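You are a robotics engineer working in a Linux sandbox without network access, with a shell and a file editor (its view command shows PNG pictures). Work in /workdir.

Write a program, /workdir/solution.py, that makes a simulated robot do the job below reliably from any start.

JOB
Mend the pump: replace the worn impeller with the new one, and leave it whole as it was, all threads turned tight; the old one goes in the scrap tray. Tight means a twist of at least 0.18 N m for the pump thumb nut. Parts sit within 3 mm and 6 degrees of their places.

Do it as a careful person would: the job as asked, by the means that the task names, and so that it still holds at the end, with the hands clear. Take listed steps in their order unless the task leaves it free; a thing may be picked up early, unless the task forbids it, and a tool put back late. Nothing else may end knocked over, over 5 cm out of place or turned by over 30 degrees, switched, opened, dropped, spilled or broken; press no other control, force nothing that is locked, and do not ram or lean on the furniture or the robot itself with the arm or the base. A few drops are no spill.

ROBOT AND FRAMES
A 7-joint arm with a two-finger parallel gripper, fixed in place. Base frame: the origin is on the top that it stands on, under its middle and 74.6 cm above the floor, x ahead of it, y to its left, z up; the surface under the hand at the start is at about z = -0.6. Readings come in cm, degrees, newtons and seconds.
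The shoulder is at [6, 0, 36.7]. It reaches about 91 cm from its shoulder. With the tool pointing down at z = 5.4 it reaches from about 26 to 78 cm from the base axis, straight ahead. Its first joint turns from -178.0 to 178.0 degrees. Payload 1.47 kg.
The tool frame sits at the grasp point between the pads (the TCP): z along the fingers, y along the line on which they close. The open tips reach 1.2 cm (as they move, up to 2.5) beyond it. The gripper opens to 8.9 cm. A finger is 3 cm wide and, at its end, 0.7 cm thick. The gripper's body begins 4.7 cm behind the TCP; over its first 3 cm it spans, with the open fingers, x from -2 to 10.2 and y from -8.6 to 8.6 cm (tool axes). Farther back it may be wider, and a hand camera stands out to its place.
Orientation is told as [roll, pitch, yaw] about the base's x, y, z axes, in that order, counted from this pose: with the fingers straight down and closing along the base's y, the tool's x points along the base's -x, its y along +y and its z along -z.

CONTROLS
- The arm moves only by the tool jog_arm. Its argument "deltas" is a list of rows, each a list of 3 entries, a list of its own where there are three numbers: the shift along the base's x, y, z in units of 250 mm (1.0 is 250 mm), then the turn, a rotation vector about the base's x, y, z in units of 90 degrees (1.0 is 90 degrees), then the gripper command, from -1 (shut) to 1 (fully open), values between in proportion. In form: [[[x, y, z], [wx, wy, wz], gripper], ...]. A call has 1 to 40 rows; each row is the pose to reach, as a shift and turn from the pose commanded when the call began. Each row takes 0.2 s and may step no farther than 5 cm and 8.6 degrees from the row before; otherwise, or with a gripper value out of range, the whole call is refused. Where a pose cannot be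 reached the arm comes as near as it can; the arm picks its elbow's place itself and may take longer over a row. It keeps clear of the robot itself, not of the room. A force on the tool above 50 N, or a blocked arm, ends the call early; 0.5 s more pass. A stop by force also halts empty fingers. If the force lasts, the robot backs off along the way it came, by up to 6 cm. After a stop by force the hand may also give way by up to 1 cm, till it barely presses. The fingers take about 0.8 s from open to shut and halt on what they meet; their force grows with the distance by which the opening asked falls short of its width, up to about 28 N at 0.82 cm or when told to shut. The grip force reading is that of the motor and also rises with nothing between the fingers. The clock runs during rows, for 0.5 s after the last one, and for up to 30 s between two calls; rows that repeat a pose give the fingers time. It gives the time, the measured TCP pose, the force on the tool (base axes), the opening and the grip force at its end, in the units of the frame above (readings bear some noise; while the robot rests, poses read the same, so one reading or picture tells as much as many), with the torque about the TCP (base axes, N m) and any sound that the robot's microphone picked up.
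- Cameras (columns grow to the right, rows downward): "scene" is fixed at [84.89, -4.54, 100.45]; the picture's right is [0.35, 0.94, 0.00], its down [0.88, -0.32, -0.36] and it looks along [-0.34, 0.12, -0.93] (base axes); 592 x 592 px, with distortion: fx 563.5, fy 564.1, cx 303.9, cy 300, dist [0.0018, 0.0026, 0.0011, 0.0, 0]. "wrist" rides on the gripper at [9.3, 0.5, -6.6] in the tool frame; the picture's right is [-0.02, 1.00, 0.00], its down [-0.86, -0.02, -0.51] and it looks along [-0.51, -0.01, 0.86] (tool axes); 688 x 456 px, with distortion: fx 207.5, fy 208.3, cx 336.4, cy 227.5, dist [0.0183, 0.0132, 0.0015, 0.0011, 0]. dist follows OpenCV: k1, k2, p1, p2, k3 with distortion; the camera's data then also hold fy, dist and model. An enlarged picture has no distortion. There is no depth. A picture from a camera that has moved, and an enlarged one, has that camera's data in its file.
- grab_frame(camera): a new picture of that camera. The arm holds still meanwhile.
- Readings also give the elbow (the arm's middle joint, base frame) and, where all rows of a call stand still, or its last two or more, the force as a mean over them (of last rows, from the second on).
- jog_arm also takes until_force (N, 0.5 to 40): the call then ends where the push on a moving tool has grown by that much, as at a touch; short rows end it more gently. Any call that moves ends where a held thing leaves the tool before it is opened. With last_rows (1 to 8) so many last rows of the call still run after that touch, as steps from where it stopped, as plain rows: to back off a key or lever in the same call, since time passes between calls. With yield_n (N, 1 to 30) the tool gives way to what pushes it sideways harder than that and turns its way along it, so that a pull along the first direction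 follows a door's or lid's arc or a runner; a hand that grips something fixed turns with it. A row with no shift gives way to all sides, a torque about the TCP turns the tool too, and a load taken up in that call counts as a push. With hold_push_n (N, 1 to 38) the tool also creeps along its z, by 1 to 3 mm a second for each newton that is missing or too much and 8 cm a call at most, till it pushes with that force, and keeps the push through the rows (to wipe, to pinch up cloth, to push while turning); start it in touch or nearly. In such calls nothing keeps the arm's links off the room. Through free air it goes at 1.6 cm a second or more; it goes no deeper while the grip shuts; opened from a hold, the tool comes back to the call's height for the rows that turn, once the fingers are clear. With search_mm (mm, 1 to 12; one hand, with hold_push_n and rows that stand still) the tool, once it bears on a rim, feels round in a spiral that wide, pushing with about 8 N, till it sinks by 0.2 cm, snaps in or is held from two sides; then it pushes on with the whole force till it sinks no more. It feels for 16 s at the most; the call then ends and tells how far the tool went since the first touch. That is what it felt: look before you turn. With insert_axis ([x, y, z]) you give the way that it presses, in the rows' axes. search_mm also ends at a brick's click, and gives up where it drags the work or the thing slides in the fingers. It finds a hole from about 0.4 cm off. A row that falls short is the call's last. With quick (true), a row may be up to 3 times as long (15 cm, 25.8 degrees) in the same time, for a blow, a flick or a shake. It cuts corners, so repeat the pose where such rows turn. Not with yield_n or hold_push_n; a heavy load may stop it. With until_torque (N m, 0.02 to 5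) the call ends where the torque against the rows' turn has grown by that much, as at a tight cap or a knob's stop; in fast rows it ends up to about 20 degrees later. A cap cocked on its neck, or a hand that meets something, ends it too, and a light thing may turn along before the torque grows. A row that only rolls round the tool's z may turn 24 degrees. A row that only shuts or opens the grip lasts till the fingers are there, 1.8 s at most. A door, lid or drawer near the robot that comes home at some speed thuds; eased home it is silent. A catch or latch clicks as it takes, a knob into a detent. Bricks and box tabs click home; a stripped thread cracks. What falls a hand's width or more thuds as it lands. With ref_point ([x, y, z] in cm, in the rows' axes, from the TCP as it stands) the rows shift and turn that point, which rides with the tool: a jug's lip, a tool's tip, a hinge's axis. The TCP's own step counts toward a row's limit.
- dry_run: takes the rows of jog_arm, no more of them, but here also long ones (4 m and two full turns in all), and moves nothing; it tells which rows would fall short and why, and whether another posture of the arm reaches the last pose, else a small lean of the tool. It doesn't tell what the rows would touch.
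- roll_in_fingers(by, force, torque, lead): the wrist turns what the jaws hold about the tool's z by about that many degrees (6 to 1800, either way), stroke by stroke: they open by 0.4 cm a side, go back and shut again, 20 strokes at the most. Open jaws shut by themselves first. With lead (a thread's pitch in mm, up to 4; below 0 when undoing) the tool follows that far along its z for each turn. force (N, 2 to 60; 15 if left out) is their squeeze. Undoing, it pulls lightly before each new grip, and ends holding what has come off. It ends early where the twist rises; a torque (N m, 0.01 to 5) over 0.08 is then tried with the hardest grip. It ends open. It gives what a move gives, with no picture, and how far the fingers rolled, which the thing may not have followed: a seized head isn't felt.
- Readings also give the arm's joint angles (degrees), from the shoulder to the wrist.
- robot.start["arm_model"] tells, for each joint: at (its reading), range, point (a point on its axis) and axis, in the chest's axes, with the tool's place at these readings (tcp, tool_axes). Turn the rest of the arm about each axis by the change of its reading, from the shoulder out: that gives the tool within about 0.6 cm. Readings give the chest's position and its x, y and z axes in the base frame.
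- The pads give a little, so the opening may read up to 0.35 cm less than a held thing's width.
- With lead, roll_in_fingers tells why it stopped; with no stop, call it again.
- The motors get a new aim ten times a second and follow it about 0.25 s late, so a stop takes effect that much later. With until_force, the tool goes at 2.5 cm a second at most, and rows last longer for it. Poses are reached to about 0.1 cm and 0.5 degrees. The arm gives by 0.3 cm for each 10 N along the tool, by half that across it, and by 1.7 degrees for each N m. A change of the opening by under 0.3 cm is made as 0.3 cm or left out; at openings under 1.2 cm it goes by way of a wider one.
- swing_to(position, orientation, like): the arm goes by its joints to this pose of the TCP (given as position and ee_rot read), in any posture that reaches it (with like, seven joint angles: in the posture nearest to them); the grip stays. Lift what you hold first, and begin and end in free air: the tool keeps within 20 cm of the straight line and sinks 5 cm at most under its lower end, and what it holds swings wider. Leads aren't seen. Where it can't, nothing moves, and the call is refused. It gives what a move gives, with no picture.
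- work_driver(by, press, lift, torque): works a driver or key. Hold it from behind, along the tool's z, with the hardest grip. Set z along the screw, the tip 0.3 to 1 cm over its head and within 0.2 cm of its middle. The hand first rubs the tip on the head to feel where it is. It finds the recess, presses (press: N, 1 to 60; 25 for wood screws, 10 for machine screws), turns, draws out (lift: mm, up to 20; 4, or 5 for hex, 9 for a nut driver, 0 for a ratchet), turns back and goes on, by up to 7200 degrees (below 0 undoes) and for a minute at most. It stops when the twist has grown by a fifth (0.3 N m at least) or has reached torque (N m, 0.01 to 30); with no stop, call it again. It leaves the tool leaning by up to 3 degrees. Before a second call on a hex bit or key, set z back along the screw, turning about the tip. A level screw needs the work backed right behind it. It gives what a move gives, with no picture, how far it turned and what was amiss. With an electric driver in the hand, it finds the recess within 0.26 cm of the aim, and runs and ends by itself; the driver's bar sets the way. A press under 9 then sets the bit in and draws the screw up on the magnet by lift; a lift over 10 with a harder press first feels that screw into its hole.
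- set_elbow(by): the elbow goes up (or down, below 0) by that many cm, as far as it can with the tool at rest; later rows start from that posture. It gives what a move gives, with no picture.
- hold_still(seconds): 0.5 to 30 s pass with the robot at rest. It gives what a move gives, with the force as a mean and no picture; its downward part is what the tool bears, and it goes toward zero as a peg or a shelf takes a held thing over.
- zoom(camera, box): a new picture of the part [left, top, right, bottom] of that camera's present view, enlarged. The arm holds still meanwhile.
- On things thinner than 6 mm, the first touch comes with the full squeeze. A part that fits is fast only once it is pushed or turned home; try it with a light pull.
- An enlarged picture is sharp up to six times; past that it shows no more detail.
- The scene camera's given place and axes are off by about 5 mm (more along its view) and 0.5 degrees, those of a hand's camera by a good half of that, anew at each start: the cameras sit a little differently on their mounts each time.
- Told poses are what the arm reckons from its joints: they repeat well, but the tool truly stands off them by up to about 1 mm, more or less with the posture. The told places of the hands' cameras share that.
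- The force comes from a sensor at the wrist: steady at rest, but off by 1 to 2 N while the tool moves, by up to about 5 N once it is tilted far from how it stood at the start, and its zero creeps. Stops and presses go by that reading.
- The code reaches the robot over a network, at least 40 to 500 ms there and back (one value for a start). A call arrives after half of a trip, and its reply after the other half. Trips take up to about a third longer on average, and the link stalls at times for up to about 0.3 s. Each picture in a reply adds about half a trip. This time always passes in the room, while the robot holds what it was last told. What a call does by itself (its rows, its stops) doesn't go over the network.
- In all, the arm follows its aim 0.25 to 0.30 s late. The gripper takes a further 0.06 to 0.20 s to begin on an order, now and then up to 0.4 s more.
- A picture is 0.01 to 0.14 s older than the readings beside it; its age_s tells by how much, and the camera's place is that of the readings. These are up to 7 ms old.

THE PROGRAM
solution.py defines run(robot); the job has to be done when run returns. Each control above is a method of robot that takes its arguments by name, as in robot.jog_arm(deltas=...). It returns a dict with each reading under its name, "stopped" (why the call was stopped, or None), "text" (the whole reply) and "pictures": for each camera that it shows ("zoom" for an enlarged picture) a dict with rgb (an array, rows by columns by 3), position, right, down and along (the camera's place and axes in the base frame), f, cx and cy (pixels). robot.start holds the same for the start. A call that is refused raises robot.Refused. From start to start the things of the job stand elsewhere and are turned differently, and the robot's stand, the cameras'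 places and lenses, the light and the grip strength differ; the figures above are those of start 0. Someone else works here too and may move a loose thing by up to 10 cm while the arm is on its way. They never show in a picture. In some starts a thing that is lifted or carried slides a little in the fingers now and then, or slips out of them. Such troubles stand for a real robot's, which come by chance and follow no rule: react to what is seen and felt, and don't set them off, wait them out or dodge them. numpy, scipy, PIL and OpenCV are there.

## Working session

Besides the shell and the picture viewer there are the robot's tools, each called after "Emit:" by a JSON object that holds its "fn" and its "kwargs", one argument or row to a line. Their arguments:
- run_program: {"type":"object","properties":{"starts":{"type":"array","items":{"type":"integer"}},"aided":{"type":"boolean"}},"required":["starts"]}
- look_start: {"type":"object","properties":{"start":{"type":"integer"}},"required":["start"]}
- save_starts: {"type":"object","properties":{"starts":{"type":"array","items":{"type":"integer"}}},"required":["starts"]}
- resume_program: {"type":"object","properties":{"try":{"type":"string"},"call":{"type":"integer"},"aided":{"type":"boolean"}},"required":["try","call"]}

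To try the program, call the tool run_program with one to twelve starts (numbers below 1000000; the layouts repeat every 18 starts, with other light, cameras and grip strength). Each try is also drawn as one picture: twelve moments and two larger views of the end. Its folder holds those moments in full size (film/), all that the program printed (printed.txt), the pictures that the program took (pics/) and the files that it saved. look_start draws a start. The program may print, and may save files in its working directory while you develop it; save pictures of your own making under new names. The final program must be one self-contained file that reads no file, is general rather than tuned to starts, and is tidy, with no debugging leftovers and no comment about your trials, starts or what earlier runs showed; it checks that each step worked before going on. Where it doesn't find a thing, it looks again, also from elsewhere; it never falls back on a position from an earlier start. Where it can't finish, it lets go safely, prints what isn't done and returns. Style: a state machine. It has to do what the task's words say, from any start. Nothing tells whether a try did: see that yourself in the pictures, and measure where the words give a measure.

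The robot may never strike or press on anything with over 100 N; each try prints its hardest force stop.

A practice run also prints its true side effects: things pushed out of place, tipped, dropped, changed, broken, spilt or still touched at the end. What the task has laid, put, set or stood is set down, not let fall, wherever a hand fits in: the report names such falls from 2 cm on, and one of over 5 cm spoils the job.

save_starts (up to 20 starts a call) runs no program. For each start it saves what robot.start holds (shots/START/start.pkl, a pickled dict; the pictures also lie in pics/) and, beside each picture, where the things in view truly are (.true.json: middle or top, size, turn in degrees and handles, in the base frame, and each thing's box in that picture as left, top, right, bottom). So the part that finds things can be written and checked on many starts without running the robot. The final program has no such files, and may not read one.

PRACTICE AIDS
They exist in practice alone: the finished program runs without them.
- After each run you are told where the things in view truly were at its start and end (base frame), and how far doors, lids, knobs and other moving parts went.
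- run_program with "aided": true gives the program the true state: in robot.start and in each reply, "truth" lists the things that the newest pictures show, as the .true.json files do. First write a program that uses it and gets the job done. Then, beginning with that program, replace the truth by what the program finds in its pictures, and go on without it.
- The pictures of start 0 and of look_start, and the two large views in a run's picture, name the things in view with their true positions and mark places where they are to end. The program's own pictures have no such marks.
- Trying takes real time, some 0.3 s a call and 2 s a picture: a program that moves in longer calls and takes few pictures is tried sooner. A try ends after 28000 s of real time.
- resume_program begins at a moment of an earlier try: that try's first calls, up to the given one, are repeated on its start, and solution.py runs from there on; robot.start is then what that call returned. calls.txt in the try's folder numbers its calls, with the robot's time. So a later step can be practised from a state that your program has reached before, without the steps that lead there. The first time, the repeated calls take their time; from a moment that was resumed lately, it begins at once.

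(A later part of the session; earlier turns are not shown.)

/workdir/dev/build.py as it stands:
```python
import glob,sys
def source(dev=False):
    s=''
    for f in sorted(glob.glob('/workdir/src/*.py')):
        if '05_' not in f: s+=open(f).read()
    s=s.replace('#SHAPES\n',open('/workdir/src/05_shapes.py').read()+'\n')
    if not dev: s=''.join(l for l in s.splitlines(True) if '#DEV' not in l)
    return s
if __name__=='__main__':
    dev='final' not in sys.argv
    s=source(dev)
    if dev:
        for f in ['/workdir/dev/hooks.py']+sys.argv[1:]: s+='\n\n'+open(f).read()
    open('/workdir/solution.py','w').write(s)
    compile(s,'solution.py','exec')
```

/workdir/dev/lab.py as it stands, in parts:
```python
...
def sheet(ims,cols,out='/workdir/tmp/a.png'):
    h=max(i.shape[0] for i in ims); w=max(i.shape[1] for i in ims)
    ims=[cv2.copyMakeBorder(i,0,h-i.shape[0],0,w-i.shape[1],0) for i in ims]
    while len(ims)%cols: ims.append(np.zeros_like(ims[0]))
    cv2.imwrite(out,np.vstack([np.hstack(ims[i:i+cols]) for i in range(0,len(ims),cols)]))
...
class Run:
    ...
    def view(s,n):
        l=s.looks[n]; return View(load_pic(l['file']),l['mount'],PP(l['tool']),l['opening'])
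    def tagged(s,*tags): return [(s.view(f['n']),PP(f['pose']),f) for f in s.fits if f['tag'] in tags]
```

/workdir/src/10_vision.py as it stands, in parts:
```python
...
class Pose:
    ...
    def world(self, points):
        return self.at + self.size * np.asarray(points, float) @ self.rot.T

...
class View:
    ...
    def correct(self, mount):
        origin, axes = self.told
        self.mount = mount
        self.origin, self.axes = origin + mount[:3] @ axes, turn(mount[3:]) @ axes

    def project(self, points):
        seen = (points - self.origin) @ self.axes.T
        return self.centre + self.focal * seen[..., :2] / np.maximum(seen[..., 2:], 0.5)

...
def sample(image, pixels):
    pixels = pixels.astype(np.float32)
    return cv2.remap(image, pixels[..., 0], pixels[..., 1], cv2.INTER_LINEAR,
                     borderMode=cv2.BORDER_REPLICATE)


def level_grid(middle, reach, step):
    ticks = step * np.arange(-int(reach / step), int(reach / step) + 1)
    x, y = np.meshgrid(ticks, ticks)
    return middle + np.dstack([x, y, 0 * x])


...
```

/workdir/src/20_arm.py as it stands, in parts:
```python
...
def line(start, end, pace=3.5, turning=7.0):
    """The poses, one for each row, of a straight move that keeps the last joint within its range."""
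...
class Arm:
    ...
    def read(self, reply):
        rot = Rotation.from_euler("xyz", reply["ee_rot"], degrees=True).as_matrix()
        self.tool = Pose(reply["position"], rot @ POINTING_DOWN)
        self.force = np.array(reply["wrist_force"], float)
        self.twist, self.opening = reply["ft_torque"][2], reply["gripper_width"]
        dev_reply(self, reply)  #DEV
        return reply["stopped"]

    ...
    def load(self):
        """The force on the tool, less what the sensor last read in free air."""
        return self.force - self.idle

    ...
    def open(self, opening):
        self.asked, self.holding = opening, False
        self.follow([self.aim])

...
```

View /workdir/tmp/a.png

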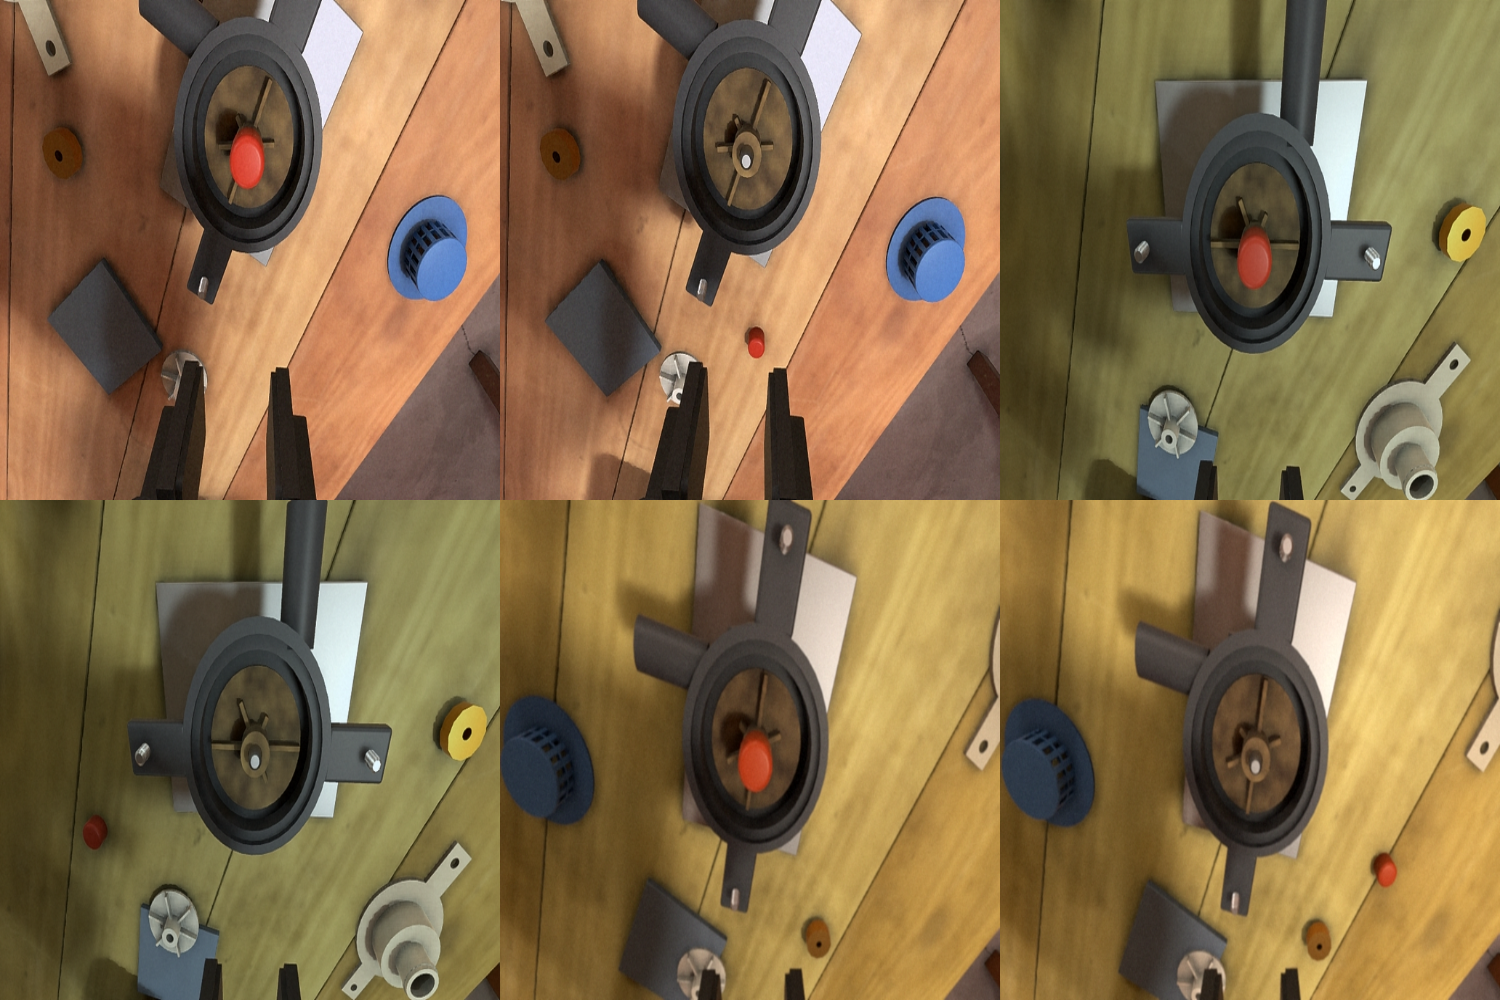

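```bash
cd /workdir && cat > tmp/t.py <<'E'
exec(open('dev/lab.py').read())
R=Run('012_start6')
p=R.tagged('pump')[1][1]
ims=[]
ns=list(R.looks)[:4]
mount=R.looks[list(R.looks)[6]]['mount']
for n in ns:
    v=R.view(n); v.correct(mount)
    g=level_grid(np.array([0,0,7.8]),12,0.05)
    im=sample(v.rgb,v.project(p.world(g)))[:,:,::-1]
    im=np.ascontiguousarray((255*(im/255)**0.6).astype('u1'))
    for k in range(-12,13,2):
        cv2.line(im,(240+20*k,0),(240+20*k,480),(0,255,255) if k==0 else (0,120,120),1); cv2.line(im,(0,240+20*k),(480,240+20*k),(0,255,255) if k==0 else (0,120,120),1)
    ims.append(im)
f=sorted(glob.glob('runs/013_start7/pics/*wrist*.png'))
print(len(f))
im=cv2.imread('runs/012_start6/film.png'); print(im.shape)
sheet(ims,4)
E
python3 tmp/t.py
```

```text
1
(1000, 1280, 3)
```

View /workdir/tmp/a.png

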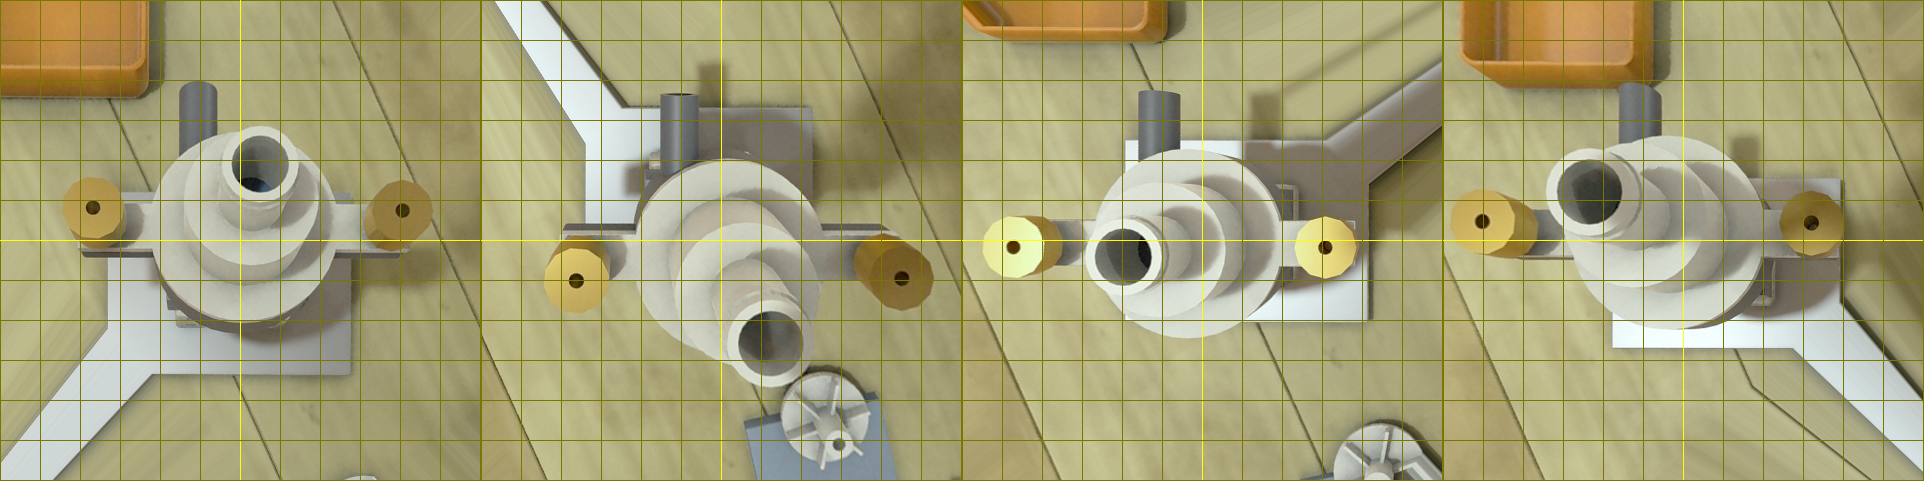

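View /workdir/runs/013_start7/film.png

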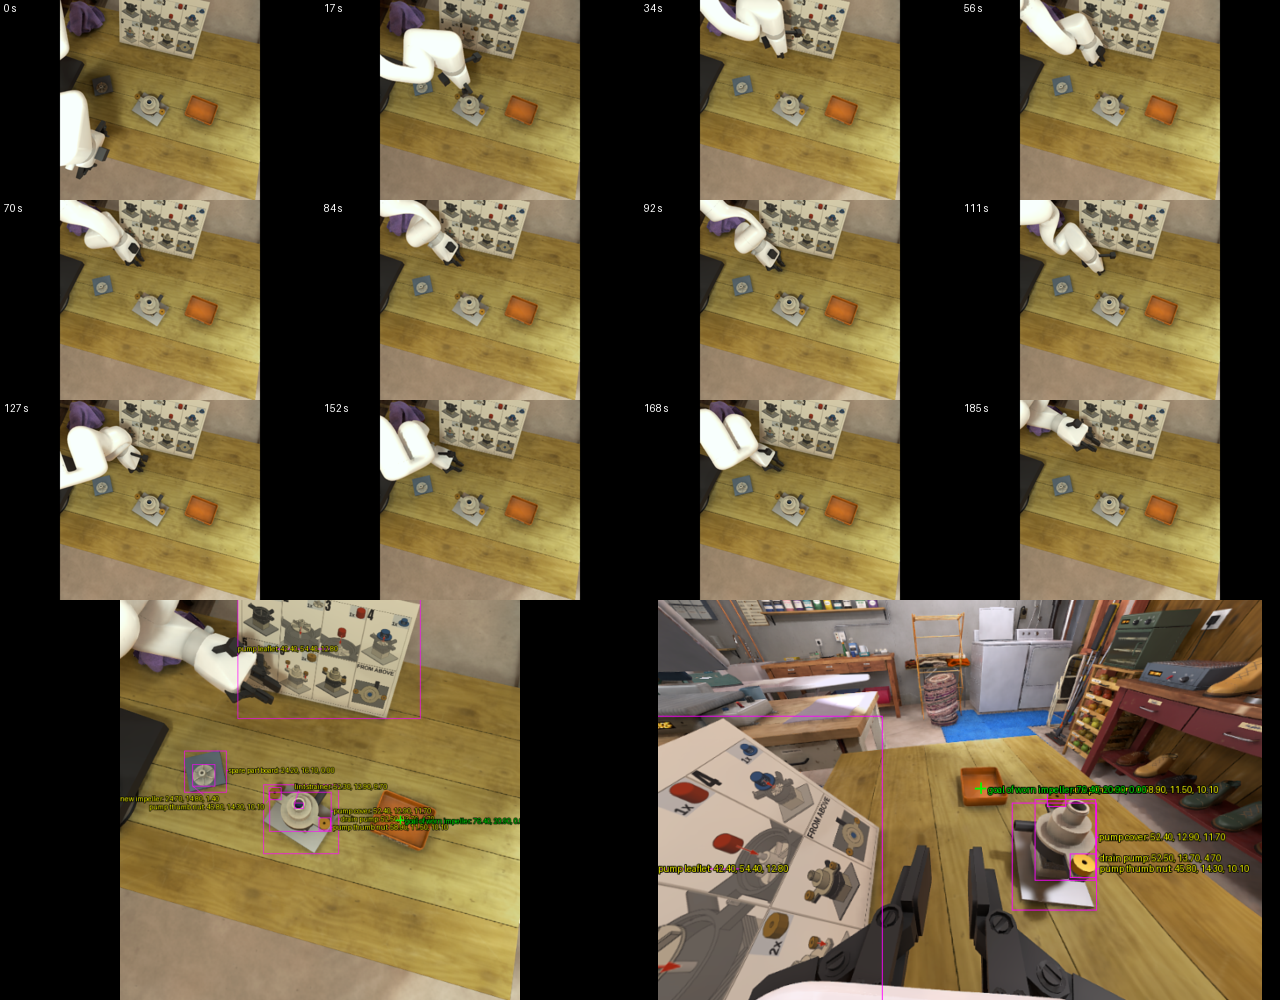

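```bash
cd /workdir && grep -A2 '^spot' runs/013_start7/log.txt | cut -c1-300; grep -m2 'fall short' runs/013_start7/log.txt | cut -c1-700; grep -m2 'out of reach' runs/012_start4/log.txt | cut -c1-400; grep -h 'seated' runs/01[02]_start*/log.txt | sed 's/  */ /g' | cut -c1-150; python3 - <<'E'
import pickle
s=pickle.load(open('/workdir/shots/0/start.pkl','rb'))
print(s.keys()); print([j['range'] for j in s['arm_model']['joints']] if 'joints' in s['arm_model'] else s['arm_model'])
E
cat runs/01[02]_start*/log.txt | awk '$1=="FIT"{t=""; for(i=3;$i!="score";i++) t=t" "$i; s=$(i+1); n[t]++; if(!(t in lo)||s<lo[t]) lo[t]=s; sum[t]+=s} END{for(t in n) printf "%s n=%d min=%s mean=%.2f\n",t,n[t],lo[t],sum[t]/n[t]}' | sort
```

```text
spot [40.35 31.89 -0.39] 46.871
   . 16 30.2 move<rise [52.39, 12.89, 20.08] [0.0, 0.0, -74.5] F [0.0, 0.4, -0.1] T 0.0 w 0.0
   . 17 32.8 move<travel [40.33, 31.93, 19.64] [0.1, 0.1, -137.1] F [0.0, 0.0, -0.1] T -0.01 w 2.4
{'stopped': None, 'text': "would fall short: row 1, 2 (row 1: the arm would meet the robot's body; short by 1.2 cm and 0.0 degrees; another posture of the arm reaches the last pose)", 'would fall short': "row 1, 2 (row 1: the arm would meet the robot's body; short by 1.2 cm and 0.0 degrees; another posture of the arm reaches the last pose)", 'truth': [{'name': 'drain pump', 'centre': [52.5, 13.7, 4.7], 'size': [15.5, 13.0, 10.3], 'yaw': -12.0, 'tilt': 0, 'foot_top_z': [-0.4, 9.9]}, {'name': 'new impeller', 'centre': [24.7, 14.8, 1.4], 'size': [5.7, 5.7, 2.1], 'yaw': 117.0, 'tilt': 0, 'foot_top_z': [0.3, 2.4]}, {'name': 'lint strainer', 'centre': [52.3, 12.9, 9.7], 'size': [7.6, 7.6, 3.1], 'y
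DRY 28 -30 [(0, True, 'every row is in reach'), (45, True, 'every row is in reach'), (90, True, 'every row is in reach'), (135, True, "would fall short: row 2 (row 2: the arm would meet the robot's body; short by 5.9 cm and 0.0 degrees; another posture of the arm reaches the last pose")]
   . 226 428.0 feel<take [19.36, 14.41, 6.53] [0.1, -5.0, -101.8] F [0.3, 0.4, 0.0] T -0.01 w 3.08 out of reach, approached as far as the arm can: row 3 (row 3: the arm would meet the robot's body; short by 0.
   . 238 446.2 feel<take [19.35, 14.32, 6.52] [-0.4, -4.9, -101.8] F [-0.1, 0.2, 0.2] T 0.0 w 3.2 out of reach, approached as far as the arm can: row 3 (row 3: the arm would meet the robot's body; short by 0.
 FIT 20 thumb nut seated score 0.92 [41.66 16.63 9.11] yaw 112.4 tilt 0.0 d(tool) [ 0.02 0.05 -0.02] dyaw 0.0 TRUE [41.7, 16.6, 10.1] -13.0 0 [9.2, 11
 FIT 81 thumb nut seated score 0.93 [46.93 4.09 9.2 ] yaw 112.4 tilt 0.0 d(tool) [ 0.09 0.01 -0.1 ] dyaw 0.0 TRUE [46.9, 4.1, 10.1] 62.0 0 [9.2, 11.0]
 FIT 140 cover seated score 0.81 [44.22 10.32 8.67] yaw 112.7 tilt 0.0 d(tool) [ 0.03 0.01 -0.07] dyaw -0.0 TRUE [44.3, 10.3, 11.7] -67.0 0 [8.6, 14.8
 FIT 20 thumb nut seated score 0.96 [51.11 7.41 9. ] yaw 31.7 tilt 0.0 d(tool) [-0.03 -0. 0.11] dyaw 0.0 TRUE [51.1, 7.4, 9.9] 32.0 0 [9.0, 10.8]
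 FIT 93 thumb nut seated score 0.98 [39.32 0.06 9.05] yaw 31.8 tilt 0.0 d(tool) [-0.04 -0.01 0.06] dyaw 0.0 TRUE [39.3, 0.1, 9.9] 32.0 0 [9.0, 10.8]
 FIT 162 cover seated score 0.80 [44.76 3.67 8.56] yaw 31.7 tilt 0.0 d(tool) [-0.02 -0. 0.03] dyaw -0.0 TRUE [44.8, 3.7, 11.6] 32.0 0 [8.5, 14.7]
 FIT 20 thumb nut seated score 0.94 [47.88 35.7 8.63] yaw 130.4 tilt 0.0 d(tool) [-0.01 0. 0.01] dyaw 0.0 TRUE [47.8, 35.7, 9.5] 1.0 0 [8.6, 10.3]
 FIT 86 thumb nut seated score 0.97 [56.36 25.7 8.68] yaw 130.6 tilt 0.0 d(tool) [ 0.02 0.01 -0.03] dyaw 0.0 TRUE [56.3, 25.7, 9.6] -130.0 0 [8.7, 10.
 FIT 154 cover seated score 0.80 [52.1 30.68 8.13] yaw 130.6 tilt 0.0 d(tool) [-0.02 -0. 0.03] dyaw 0.0 TRUE [52.1, 30.7, 11.1] 131.0 0 [8.1, 14.0]
 FIT 172 strainer seated score 0.89 [52.07 30.66 7.6 ] yaw 130.6 tilt 0.0 d(tool) [-0.01 -0.01 0.08] dyaw 0.0 TRUE [52.1, 30.7, 9.2] 131.0 0 [7.7, 10.
 FIT 190 shaft cap seated score 0.97 [52.1 30.69 8.39] yaw 130.7 tilt 0.0 d(tool) [ 0. 0. -0.] dyaw 0.0 TRUE [52.1, 30.7, 9.2] 131.0 0 [8.4, 10.0]
 FIT 211 worn impeller seated score 0.82 [51.99 30.6 6.27] yaw 130.6 tilt 0.0 d(tool) [0. 0. 0.04] dyaw 0.0 TRUE [52.0, 30.6, 7.3] 131.0 0 [6.3, 8.3]
 FIT 20 thumb nut seated score 0.95 [45.84 14.3 9.23] yaw 167.7 tilt 0.0 d(tool) [ 0.04 0.04 -0.05] dyaw 0.0 TRUE [45.8, 14.3, 10.1] -5.0 0 [9.3, 11.0
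 FIT 80 thumb nut seated score 0.96 [58.92 11.46 9.22] yaw 167.4 tilt 0.0 d(tool) [ 0.03 0.02 -0.04] dyaw 0.0 TRUE [58.9, 11.5, 10.1] 27.0 0 [9.3, 11.
 FIT 145 cover seated score 0.81 [52.44 12.9 8.68] yaw 167.4 tilt 0.0 d(tool) [-0. 0. 0.] dyaw 0.1 TRUE [52.4, 13.0, 11.7] -12.0 0 [8.7, 14.7]
 FIT 166 strainer seated score 0.89 [52.32 12.85 8.07] yaw 167.4 tilt 0.0 d(tool) [-0.05 0.01 0.13] dyaw 0.0 TRUE [52.3, 13.0, 9.7] -12.0 0 [8.2, 11.3
 FIT 184 shaft cap seated score 0.96 [52.35 12.91 8.93] yaw 167.4 tilt 0.0 d(tool) [-0. -0. -0.01] dyaw 0.0 TRUE [52.3, 13.0, 9.8] -12.0 0 [8.9, 10.6]
 FIT 205 worn impeller seated score 0.80 [52.3 12.88 6.73] yaw 167.4 tilt 0.0 d(tool) [-0.03 0.01 0.08] dyaw 0.0 TRUE [52.3, 13.0, 7.8] -12.0 0 [6.8, 
 FIT 20 thumb nut seated score 0.94 [41.66 16.63 9.12] yaw 112.5 tilt 0.0 d(tool) [ 0. 0.01 -0.02] dyaw 0.0 TRUE [41.7, 16.6, 10.1] -13.0 0 [9.2, 11.0
 FIT 72 thumb nut seated score 0.94 [46.91 4.19 9.22] yaw 113.7 tilt 0.0 d(tool) [ 0.09 -0.02 -0.12] dyaw 0.0 TRUE [46.9, 4.1, 10.1] 63.0 0 [9.2, 11.0
 FIT 250 new impeller seated score 0.24 [43.88 10.31 7.06] yaw 114.4 tilt 0.0 d(tool) [ 0.03 -0. -0.38] dyaw 0.8 TRUE [44.0, 10.3, 10.0] 60.0 0 [8.9, 
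 FIT 253 new impeller seated score 0.21 [43.92 10.34 7.53] yaw 117.0 tilt 0.0 d(tool) [ 0.03 0.05 -0.85] dyaw 3.4 TRUE [44.0, 10.3, 10.0] 60.0 0 [8.9,
 FIT 255 new impeller seated score 0.23 [43.95 10.29 7.5 ] yaw 117.4 tilt 0.0 d(tool) [-0.03 0.04 -0.82] dyaw 3.9 TRUE [44.0, 10.3, 10.0] 60.0 0 [8.9,
 FIT 257 new impeller seated score 0.20 [43.93 10.28 7.53] yaw 117.2 tilt 0.0 d(tool) [-0.02 0.02 -0.85] dyaw 3.7 TRUE [44.0, 10.3, 10.0] 60.0 0 [8.9,
 FIT 259 new impeller seated score 0.21 [43.95 10.3 7.44] yaw 117.0 tilt 0.0 d(tool) [-0.02 0.05 -0.76] dyaw 3.4 TRUE [44.0, 10.3, 10.0] 60.0 0 [8.9, 
 FIT 261 new impeller seated score 0.22 [43.92 10.33 7.56] yaw 117.3 tilt 0.0 d(tool) [ 0.02 0.05 -0.88] dyaw 3.8 TRUE [44.0, 10.3, 10.0] 60.0 0 [8.9,
 FIT 20 thumb nut seated score 0.95 [54.83 20.02 9.03] yaw -0.6 tilt 0.0 d(tool) [ 0.01 -0.01 0.03] dyaw 0.0
 FIT 102 thumb nut seated score 1.00 [41.16 20.11 9.03] yaw -0.8 tilt 0.0 d(tool) [-0.01 0.01 0.02] dyaw 0.0
 FIT 293 new impeller seated score 0.83 [47.84 19.89 6.56] yaw 0.2 tilt 0.0 d(tool) [-0.02 0.01 0.07] dyaw 0.2
 FIT 354 shaft cap seated score 0.92 [47.88 19.91 8.73] yaw -0.1 tilt 0.0 d(tool) [-0.03 0. 0.06] dyaw 0.0
 FIT 368 shaft cap seated score 1.00 [47.85 19.92 8.83] yaw -0.1 tilt 0.0 d(tool) [-0. 0.01 -0.03] dyaw 0.0
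 FIT 389 strainer seated score 0.95 [47.88 19.92 7.99] yaw -0.0 tilt 0.0 d(tool) [0.05 0.03 0.06] dyaw 0.0
 FIT 410 cover seated score 0.82 [47.9 19.91 8.55] yaw 0.0 tilt 0.0 d(tool) [ 0.05 -0.02 0. ] dyaw -0.2
 FIT 476 thumb nut seated score 0.98 [40.99 19.81 9.01] yaw 0.1 tilt 0.0 d(tool) [ 0. -0.14 0.05] dyaw 0.0
 FIT 541 thumb nut seated score 0.97 [54.72 19.84 9.08] yaw 0.2 tilt 0.0 d(tool) [-0.09 -0.06 -0.02] dyaw 0.0
 FIT 20 thumb nut seated score 0.95 [51.11 7.43 9.03] yaw 31.7 tilt 0.0 d(tool) [-0.01 -0.02 0.07] dyaw 0.0 TRUE [51.1, 7.4, 9.9] 32.0 0 [9.0, 10.8]
 FIT 86 thumb nut seated score 0.98 [39.34 0.08 9.04] yaw 32.2 tilt 0.0 d(tool) [-0.03 -0.01 0.05] dyaw 0.0 TRUE [39.3, 0.1, 9.9] 32.0 0 [9.0, 10.8]
 FIT 20 thumb nut seated score 0.93 [50.36 20.39 9.39] yaw 13.3 tilt 0.0 d(tool) [-0.05 0.02 0.1 ] dyaw 0.0 TRUE [50.4, 20.3, 10.3] 13.0 0 [9.5, 11.2]
 FIT 87 thumb nut seated score 0.95 [37.19 17.23 9.46] yaw 13.1 tilt 0.0 d(tool) [-0.02 -0.01 0.03] dyaw 0.0 TRUE [37.2, 17.3, 10.4] -89.0 0 [9.5, 11.
 FIT 288 new impeller seated score 0.59 [43.57 18.74 7.06] yaw 12.8 tilt 0.0 d(tool) [0. 0.01 0.04] dyaw -0.4 TRUE [43.6, 18.7, 8.1] 79.0 0 [7.1, 9.2]
 FIT 314 shaft cap seated score 0.92 [43.53 18.71 9.26] yaw 13.1 tilt 0.0 d(tool) [-0.04 0.02 -0.03] dyaw 0.0 TRUE [43.6, 18.7, 10.2] 13.0 0 [9.4, 11.
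 FIT 326 shaft cap seated score 0.92 [43.54 18.73 9.22] yaw 13.1 tilt 0.0 d(tool) [-0.02 0.01 0.01] dyaw 0.0 TRUE [43.6, 18.7, 10.1] 13.0 0 [9.3, 10.9
 FIT 347 strainer seated score 0.79 [43.62 18.77 8.42] yaw 13.1 tilt 0.0 d(tool) [0.06 0.03 0.08] dyaw 0.0 TRUE [43.7, 18.7, 10.0] 13.0 0 [8.5, 11.6]
 FIT 370 cover seated score 0.82 [43.62 18.75 8.98] yaw 13.7 tilt 0.0 d(tool) [ 0.09 -0. 0.01] dyaw -0.1 TRUE [43.7, 18.7, 12.0] 13.0 0 [9.0, 15.1]
 FIT 426 thumb nut seated score 0.94 [36.95 17.11 9.36] yaw 13.5 tilt 0.0 d(tool) [-0.02 -0.13 0.13] dyaw 0.0 TRUE [37.0, 17.2, 10.3] -119.0 0 [9.5, 1
 FIT 20 thumb nut seated score 0.96 [47.87 35.69 8.63] yaw 130.4 tilt 0.0 d(tool) [-0.03 -0.04 0.02] dyaw 0.0 TRUE [47.8, 35.7, 9.5] 1.0 0 [8.6, 10.3]
 FIT 83 thumb nut seated score 0.98 [56.34 25.73 8.68] yaw 131.3 tilt 0.0 d(tool) [ 0. -0.01 -0.03] dyaw 0.0 TRUE [56.3, 25.7, 9.6] -129.0 0 [8.7, 10.
 FIT 20 thumb nut seated score 0.97 [34.11 12.58 9.02] yaw 164.8 tilt 0.0 d(tool) [-0.04 -0.01 0.05] dyaw 0.0 TRUE [34.1, 12.6, 9.9] -16.0 0 [9.1, 10.
 FIT 85 thumb nut seated score 0.94 [47.37 8.84 9.15] yaw 164.6 tilt 0.0 d(tool) [ 0.01 0. -0.07] dyaw 0.0 TRUE [47.4, 8.8, 10.1] 136.0 0 [9.2, 11.0]
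 FIT 20 thumb nut seated score 0.93 [37.11 24.45 9.14] yaw 128.9 tilt 0.0 d(tool) [-0.02 0.02 0.03] dyaw 0.0 TRUE [37.1, 24.4, 10.1] -178.0 0 [9.2, 11
 FIT 75 thumb nut seated score 0.95 [45.48 13.97 9.25] yaw 129.7 tilt 0.0 d(tool) [ 0.04 0.01 -0.08] dyaw 0.0 TRUE [45.5, 13.9, 10.2] 146.0 0 [9.3, 11
 FIT 20 thumb nut seated score 0.98 [34.41 24.97 9.1 ] yaw 119.9 tilt 0.0 d(tool) [-0.02 -0.03 0.06] dyaw 0.0 TRUE [34.4, 24.9, 10.0] -60.0 0 [9.1, 10
 FIT 97 thumb nut seated score 0.95 [41.15 13.18 9.26] yaw 121.5 tilt 0.0 d(tool) [ 0.04 0.01 -0.1 ] dyaw 0.0 TRUE [41.1, 13.2, 10.2] -99.0 0 [9.3, 11
 FIT 265 new impeller seated score 0.84 [37.36 18.85 6.67] yaw 121.2 tilt 0.0 d(tool) [0.02 0.03 0.07] dyaw 0.6 TRUE [37.4, 18.9, 7.8] -119.0 0 [6.7, 
 FIT 291 shaft cap seated score 0.92 [37.33 18.84 8.86] yaw 120.6 tilt 0.0 d(tool) [-0.05 0. 0.04] dyaw 0.0 TRUE [37.4, 18.9, 9.7] -59.0 0 [8.9, 10.6]
 FIT 302 shaft cap seated score 0.93 [37.35 18.88 8.93] yaw 120.6 tilt 0.0 d(tool) [-0.01 -0.02 -0.03] dyaw 0.0 TRUE [37.4, 18.9, 9.7] -59.0 0 [8.9, 1
 FIT 323 strainer seated score 0.97 [37.39 18.88 8.1 ] yaw 120.5 tilt 0.0 d(tool) [0.03 0.01 0.06] dyaw 0.0 TRUE [37.4, 18.9, 9.7] -60.0 0 [8.1, 11.3]
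 FIT 343 cover seated score 0.83 [37.49 18.89 8.65] yaw 120.6 tilt 0.0 d(tool) [-0.03 0.1 0.01] dyaw 0.1 TRUE [37.4, 18.9, 11.7] -60.0 0 [8.6, 14.8]
 FIT 412 thumb nut seated score 0.94 [40.91 13. 9.07] yaw 120.4 tilt 0.0 d(tool) [0.02 0.02 0.1 ] dyaw 0.0 TRUE [40.9, 13.0, 10.0] -104.0 0 [9.1, 10.9
 FIT 478 thumb nut seated score 0.96 [33.92 24.73 9.16] yaw 120.5 tilt 0.0 d(tool) [-0.11 -0.05 0.01] dyaw 0.0 TRUE [33.9, 24.7, 10.0] 40.0 0 [9.1, 10
dict_keys(['stopped', 'text', 'time', 'position', 'ee_rot', 'wrist_force', 'ft_torque', 'gripper_width', 'grip_force', 'joint angles', 'elbow', 'chest position', 'chest axes', 'pictures', 'arm_model'])
{'at': [106.29, -39.06, -75.51, 126.84, -40.46, 70.27, -129.37], 'range': [[-175.0, 175.0], [-116.0, 118.0], [-175.0, 175.0], [-3.0, 181.0], [-175.0, 175.0], [-95.0, 178.0], [-175.0, 175.0]], 'point': [[6.0, 0.0, 0.0], [6.0, 0.0, 0.0], [11.18, -17.72, 22.75], [15.77, -15.32, 23.58], [41.29, 8.03, 17.51], [41.29, 8.03, 17.51], [46.08, 13.91, 7.79]], 'axis': [[0.0, 0.0, 1.0], [-0.9599, -0.2805, 0.0], [0.1768, -0.6048, 0.7765], [-0.451, 0.6514, 0.6101], [0.5942, 0.7292, -0.3394], [-0.7753, 0.6316, -0.0004], [-0.0008, -0.0017, -1.0]], 'slides': [False, False, False, False, False, False, False], 'tcp': [46.07, 13.88, -7.19], 'tool_axes': [[-1.0, -0.0036, 0.0008], [-0.0036, 1.0, -0.0017], [-0.0008, -0.0017, -1.0]]}
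 cover both n=1 min=0.00 mean=0.00
 cover far n=4 min=0.87 mean=0.93
 cover held n=21 min=0.78 mean=0.86
 cover near n=4 min=0.85 mean=0.88
 cover seated n=7 min=0.80 mean=0.81
 cover straight n=11 min=0.80 mean=0.87
 new impeller both n=3 min=0.00 mean=0.00
 new impeller far n=11 min=0.54 mean=0.84
 new impeller held n=20 min=0.45 mean=0.75
 new impeller near n=11 min=0.72 mean=0.90
 new impeller seated n=9 min=0.20 mean=0.40
 new impeller straight n=10 min=0.47 mean=0.72
 pump n=102 min=0.57 mean=0.82
 pump near n=87 min=0.24 mean=0.74
 shaft cap both n=1 min=0.00 mean=0.00
 shaft cap far n=6 min=0.84 mean=0.93
 shaft cap held n=21 min=0.80 mean=0.94
 shaft cap near n=6 min=0.86 mean=0.91
 shaft cap seated n=8 min=0.92 mean=0.94
 shaft cap straight n=12 min=0.75 mean=0.93
 strainer both n=1 min=0.00 mean=0.00
 strainer far n=7 min=0.10 mean=0.73
 strainer held n=17 min=0.70 mean=0.90
 strainer near n=5 min=0.10 mean=0.75
 strainer seated n=5 min=0.79 mean=0.90
 strainer straight n=7 min=0.85 mean=0.92
 thumb nut both n=2 min=0.00 mean=0.00
 thumb nut far n=11 min=0.15 mean=0.78
 thumb nut held n=45 min=0.93 mean=0.98
 thumb nut near n=9 min=0.06 mean=0.86
 thumb nut seated n=29 min=0.92 mean=0.96
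 thumb nut straight n=25 min=0.93 mean=0.98
 tray n=7 min=0.50 mean=0.60
 worn impeller held n=9 min=0.69 mean=0.83
 worn impeller seated n=2 min=0.80 mean=0.81
 worn impeller straight n=5 min=0.80 mean=0.86
```

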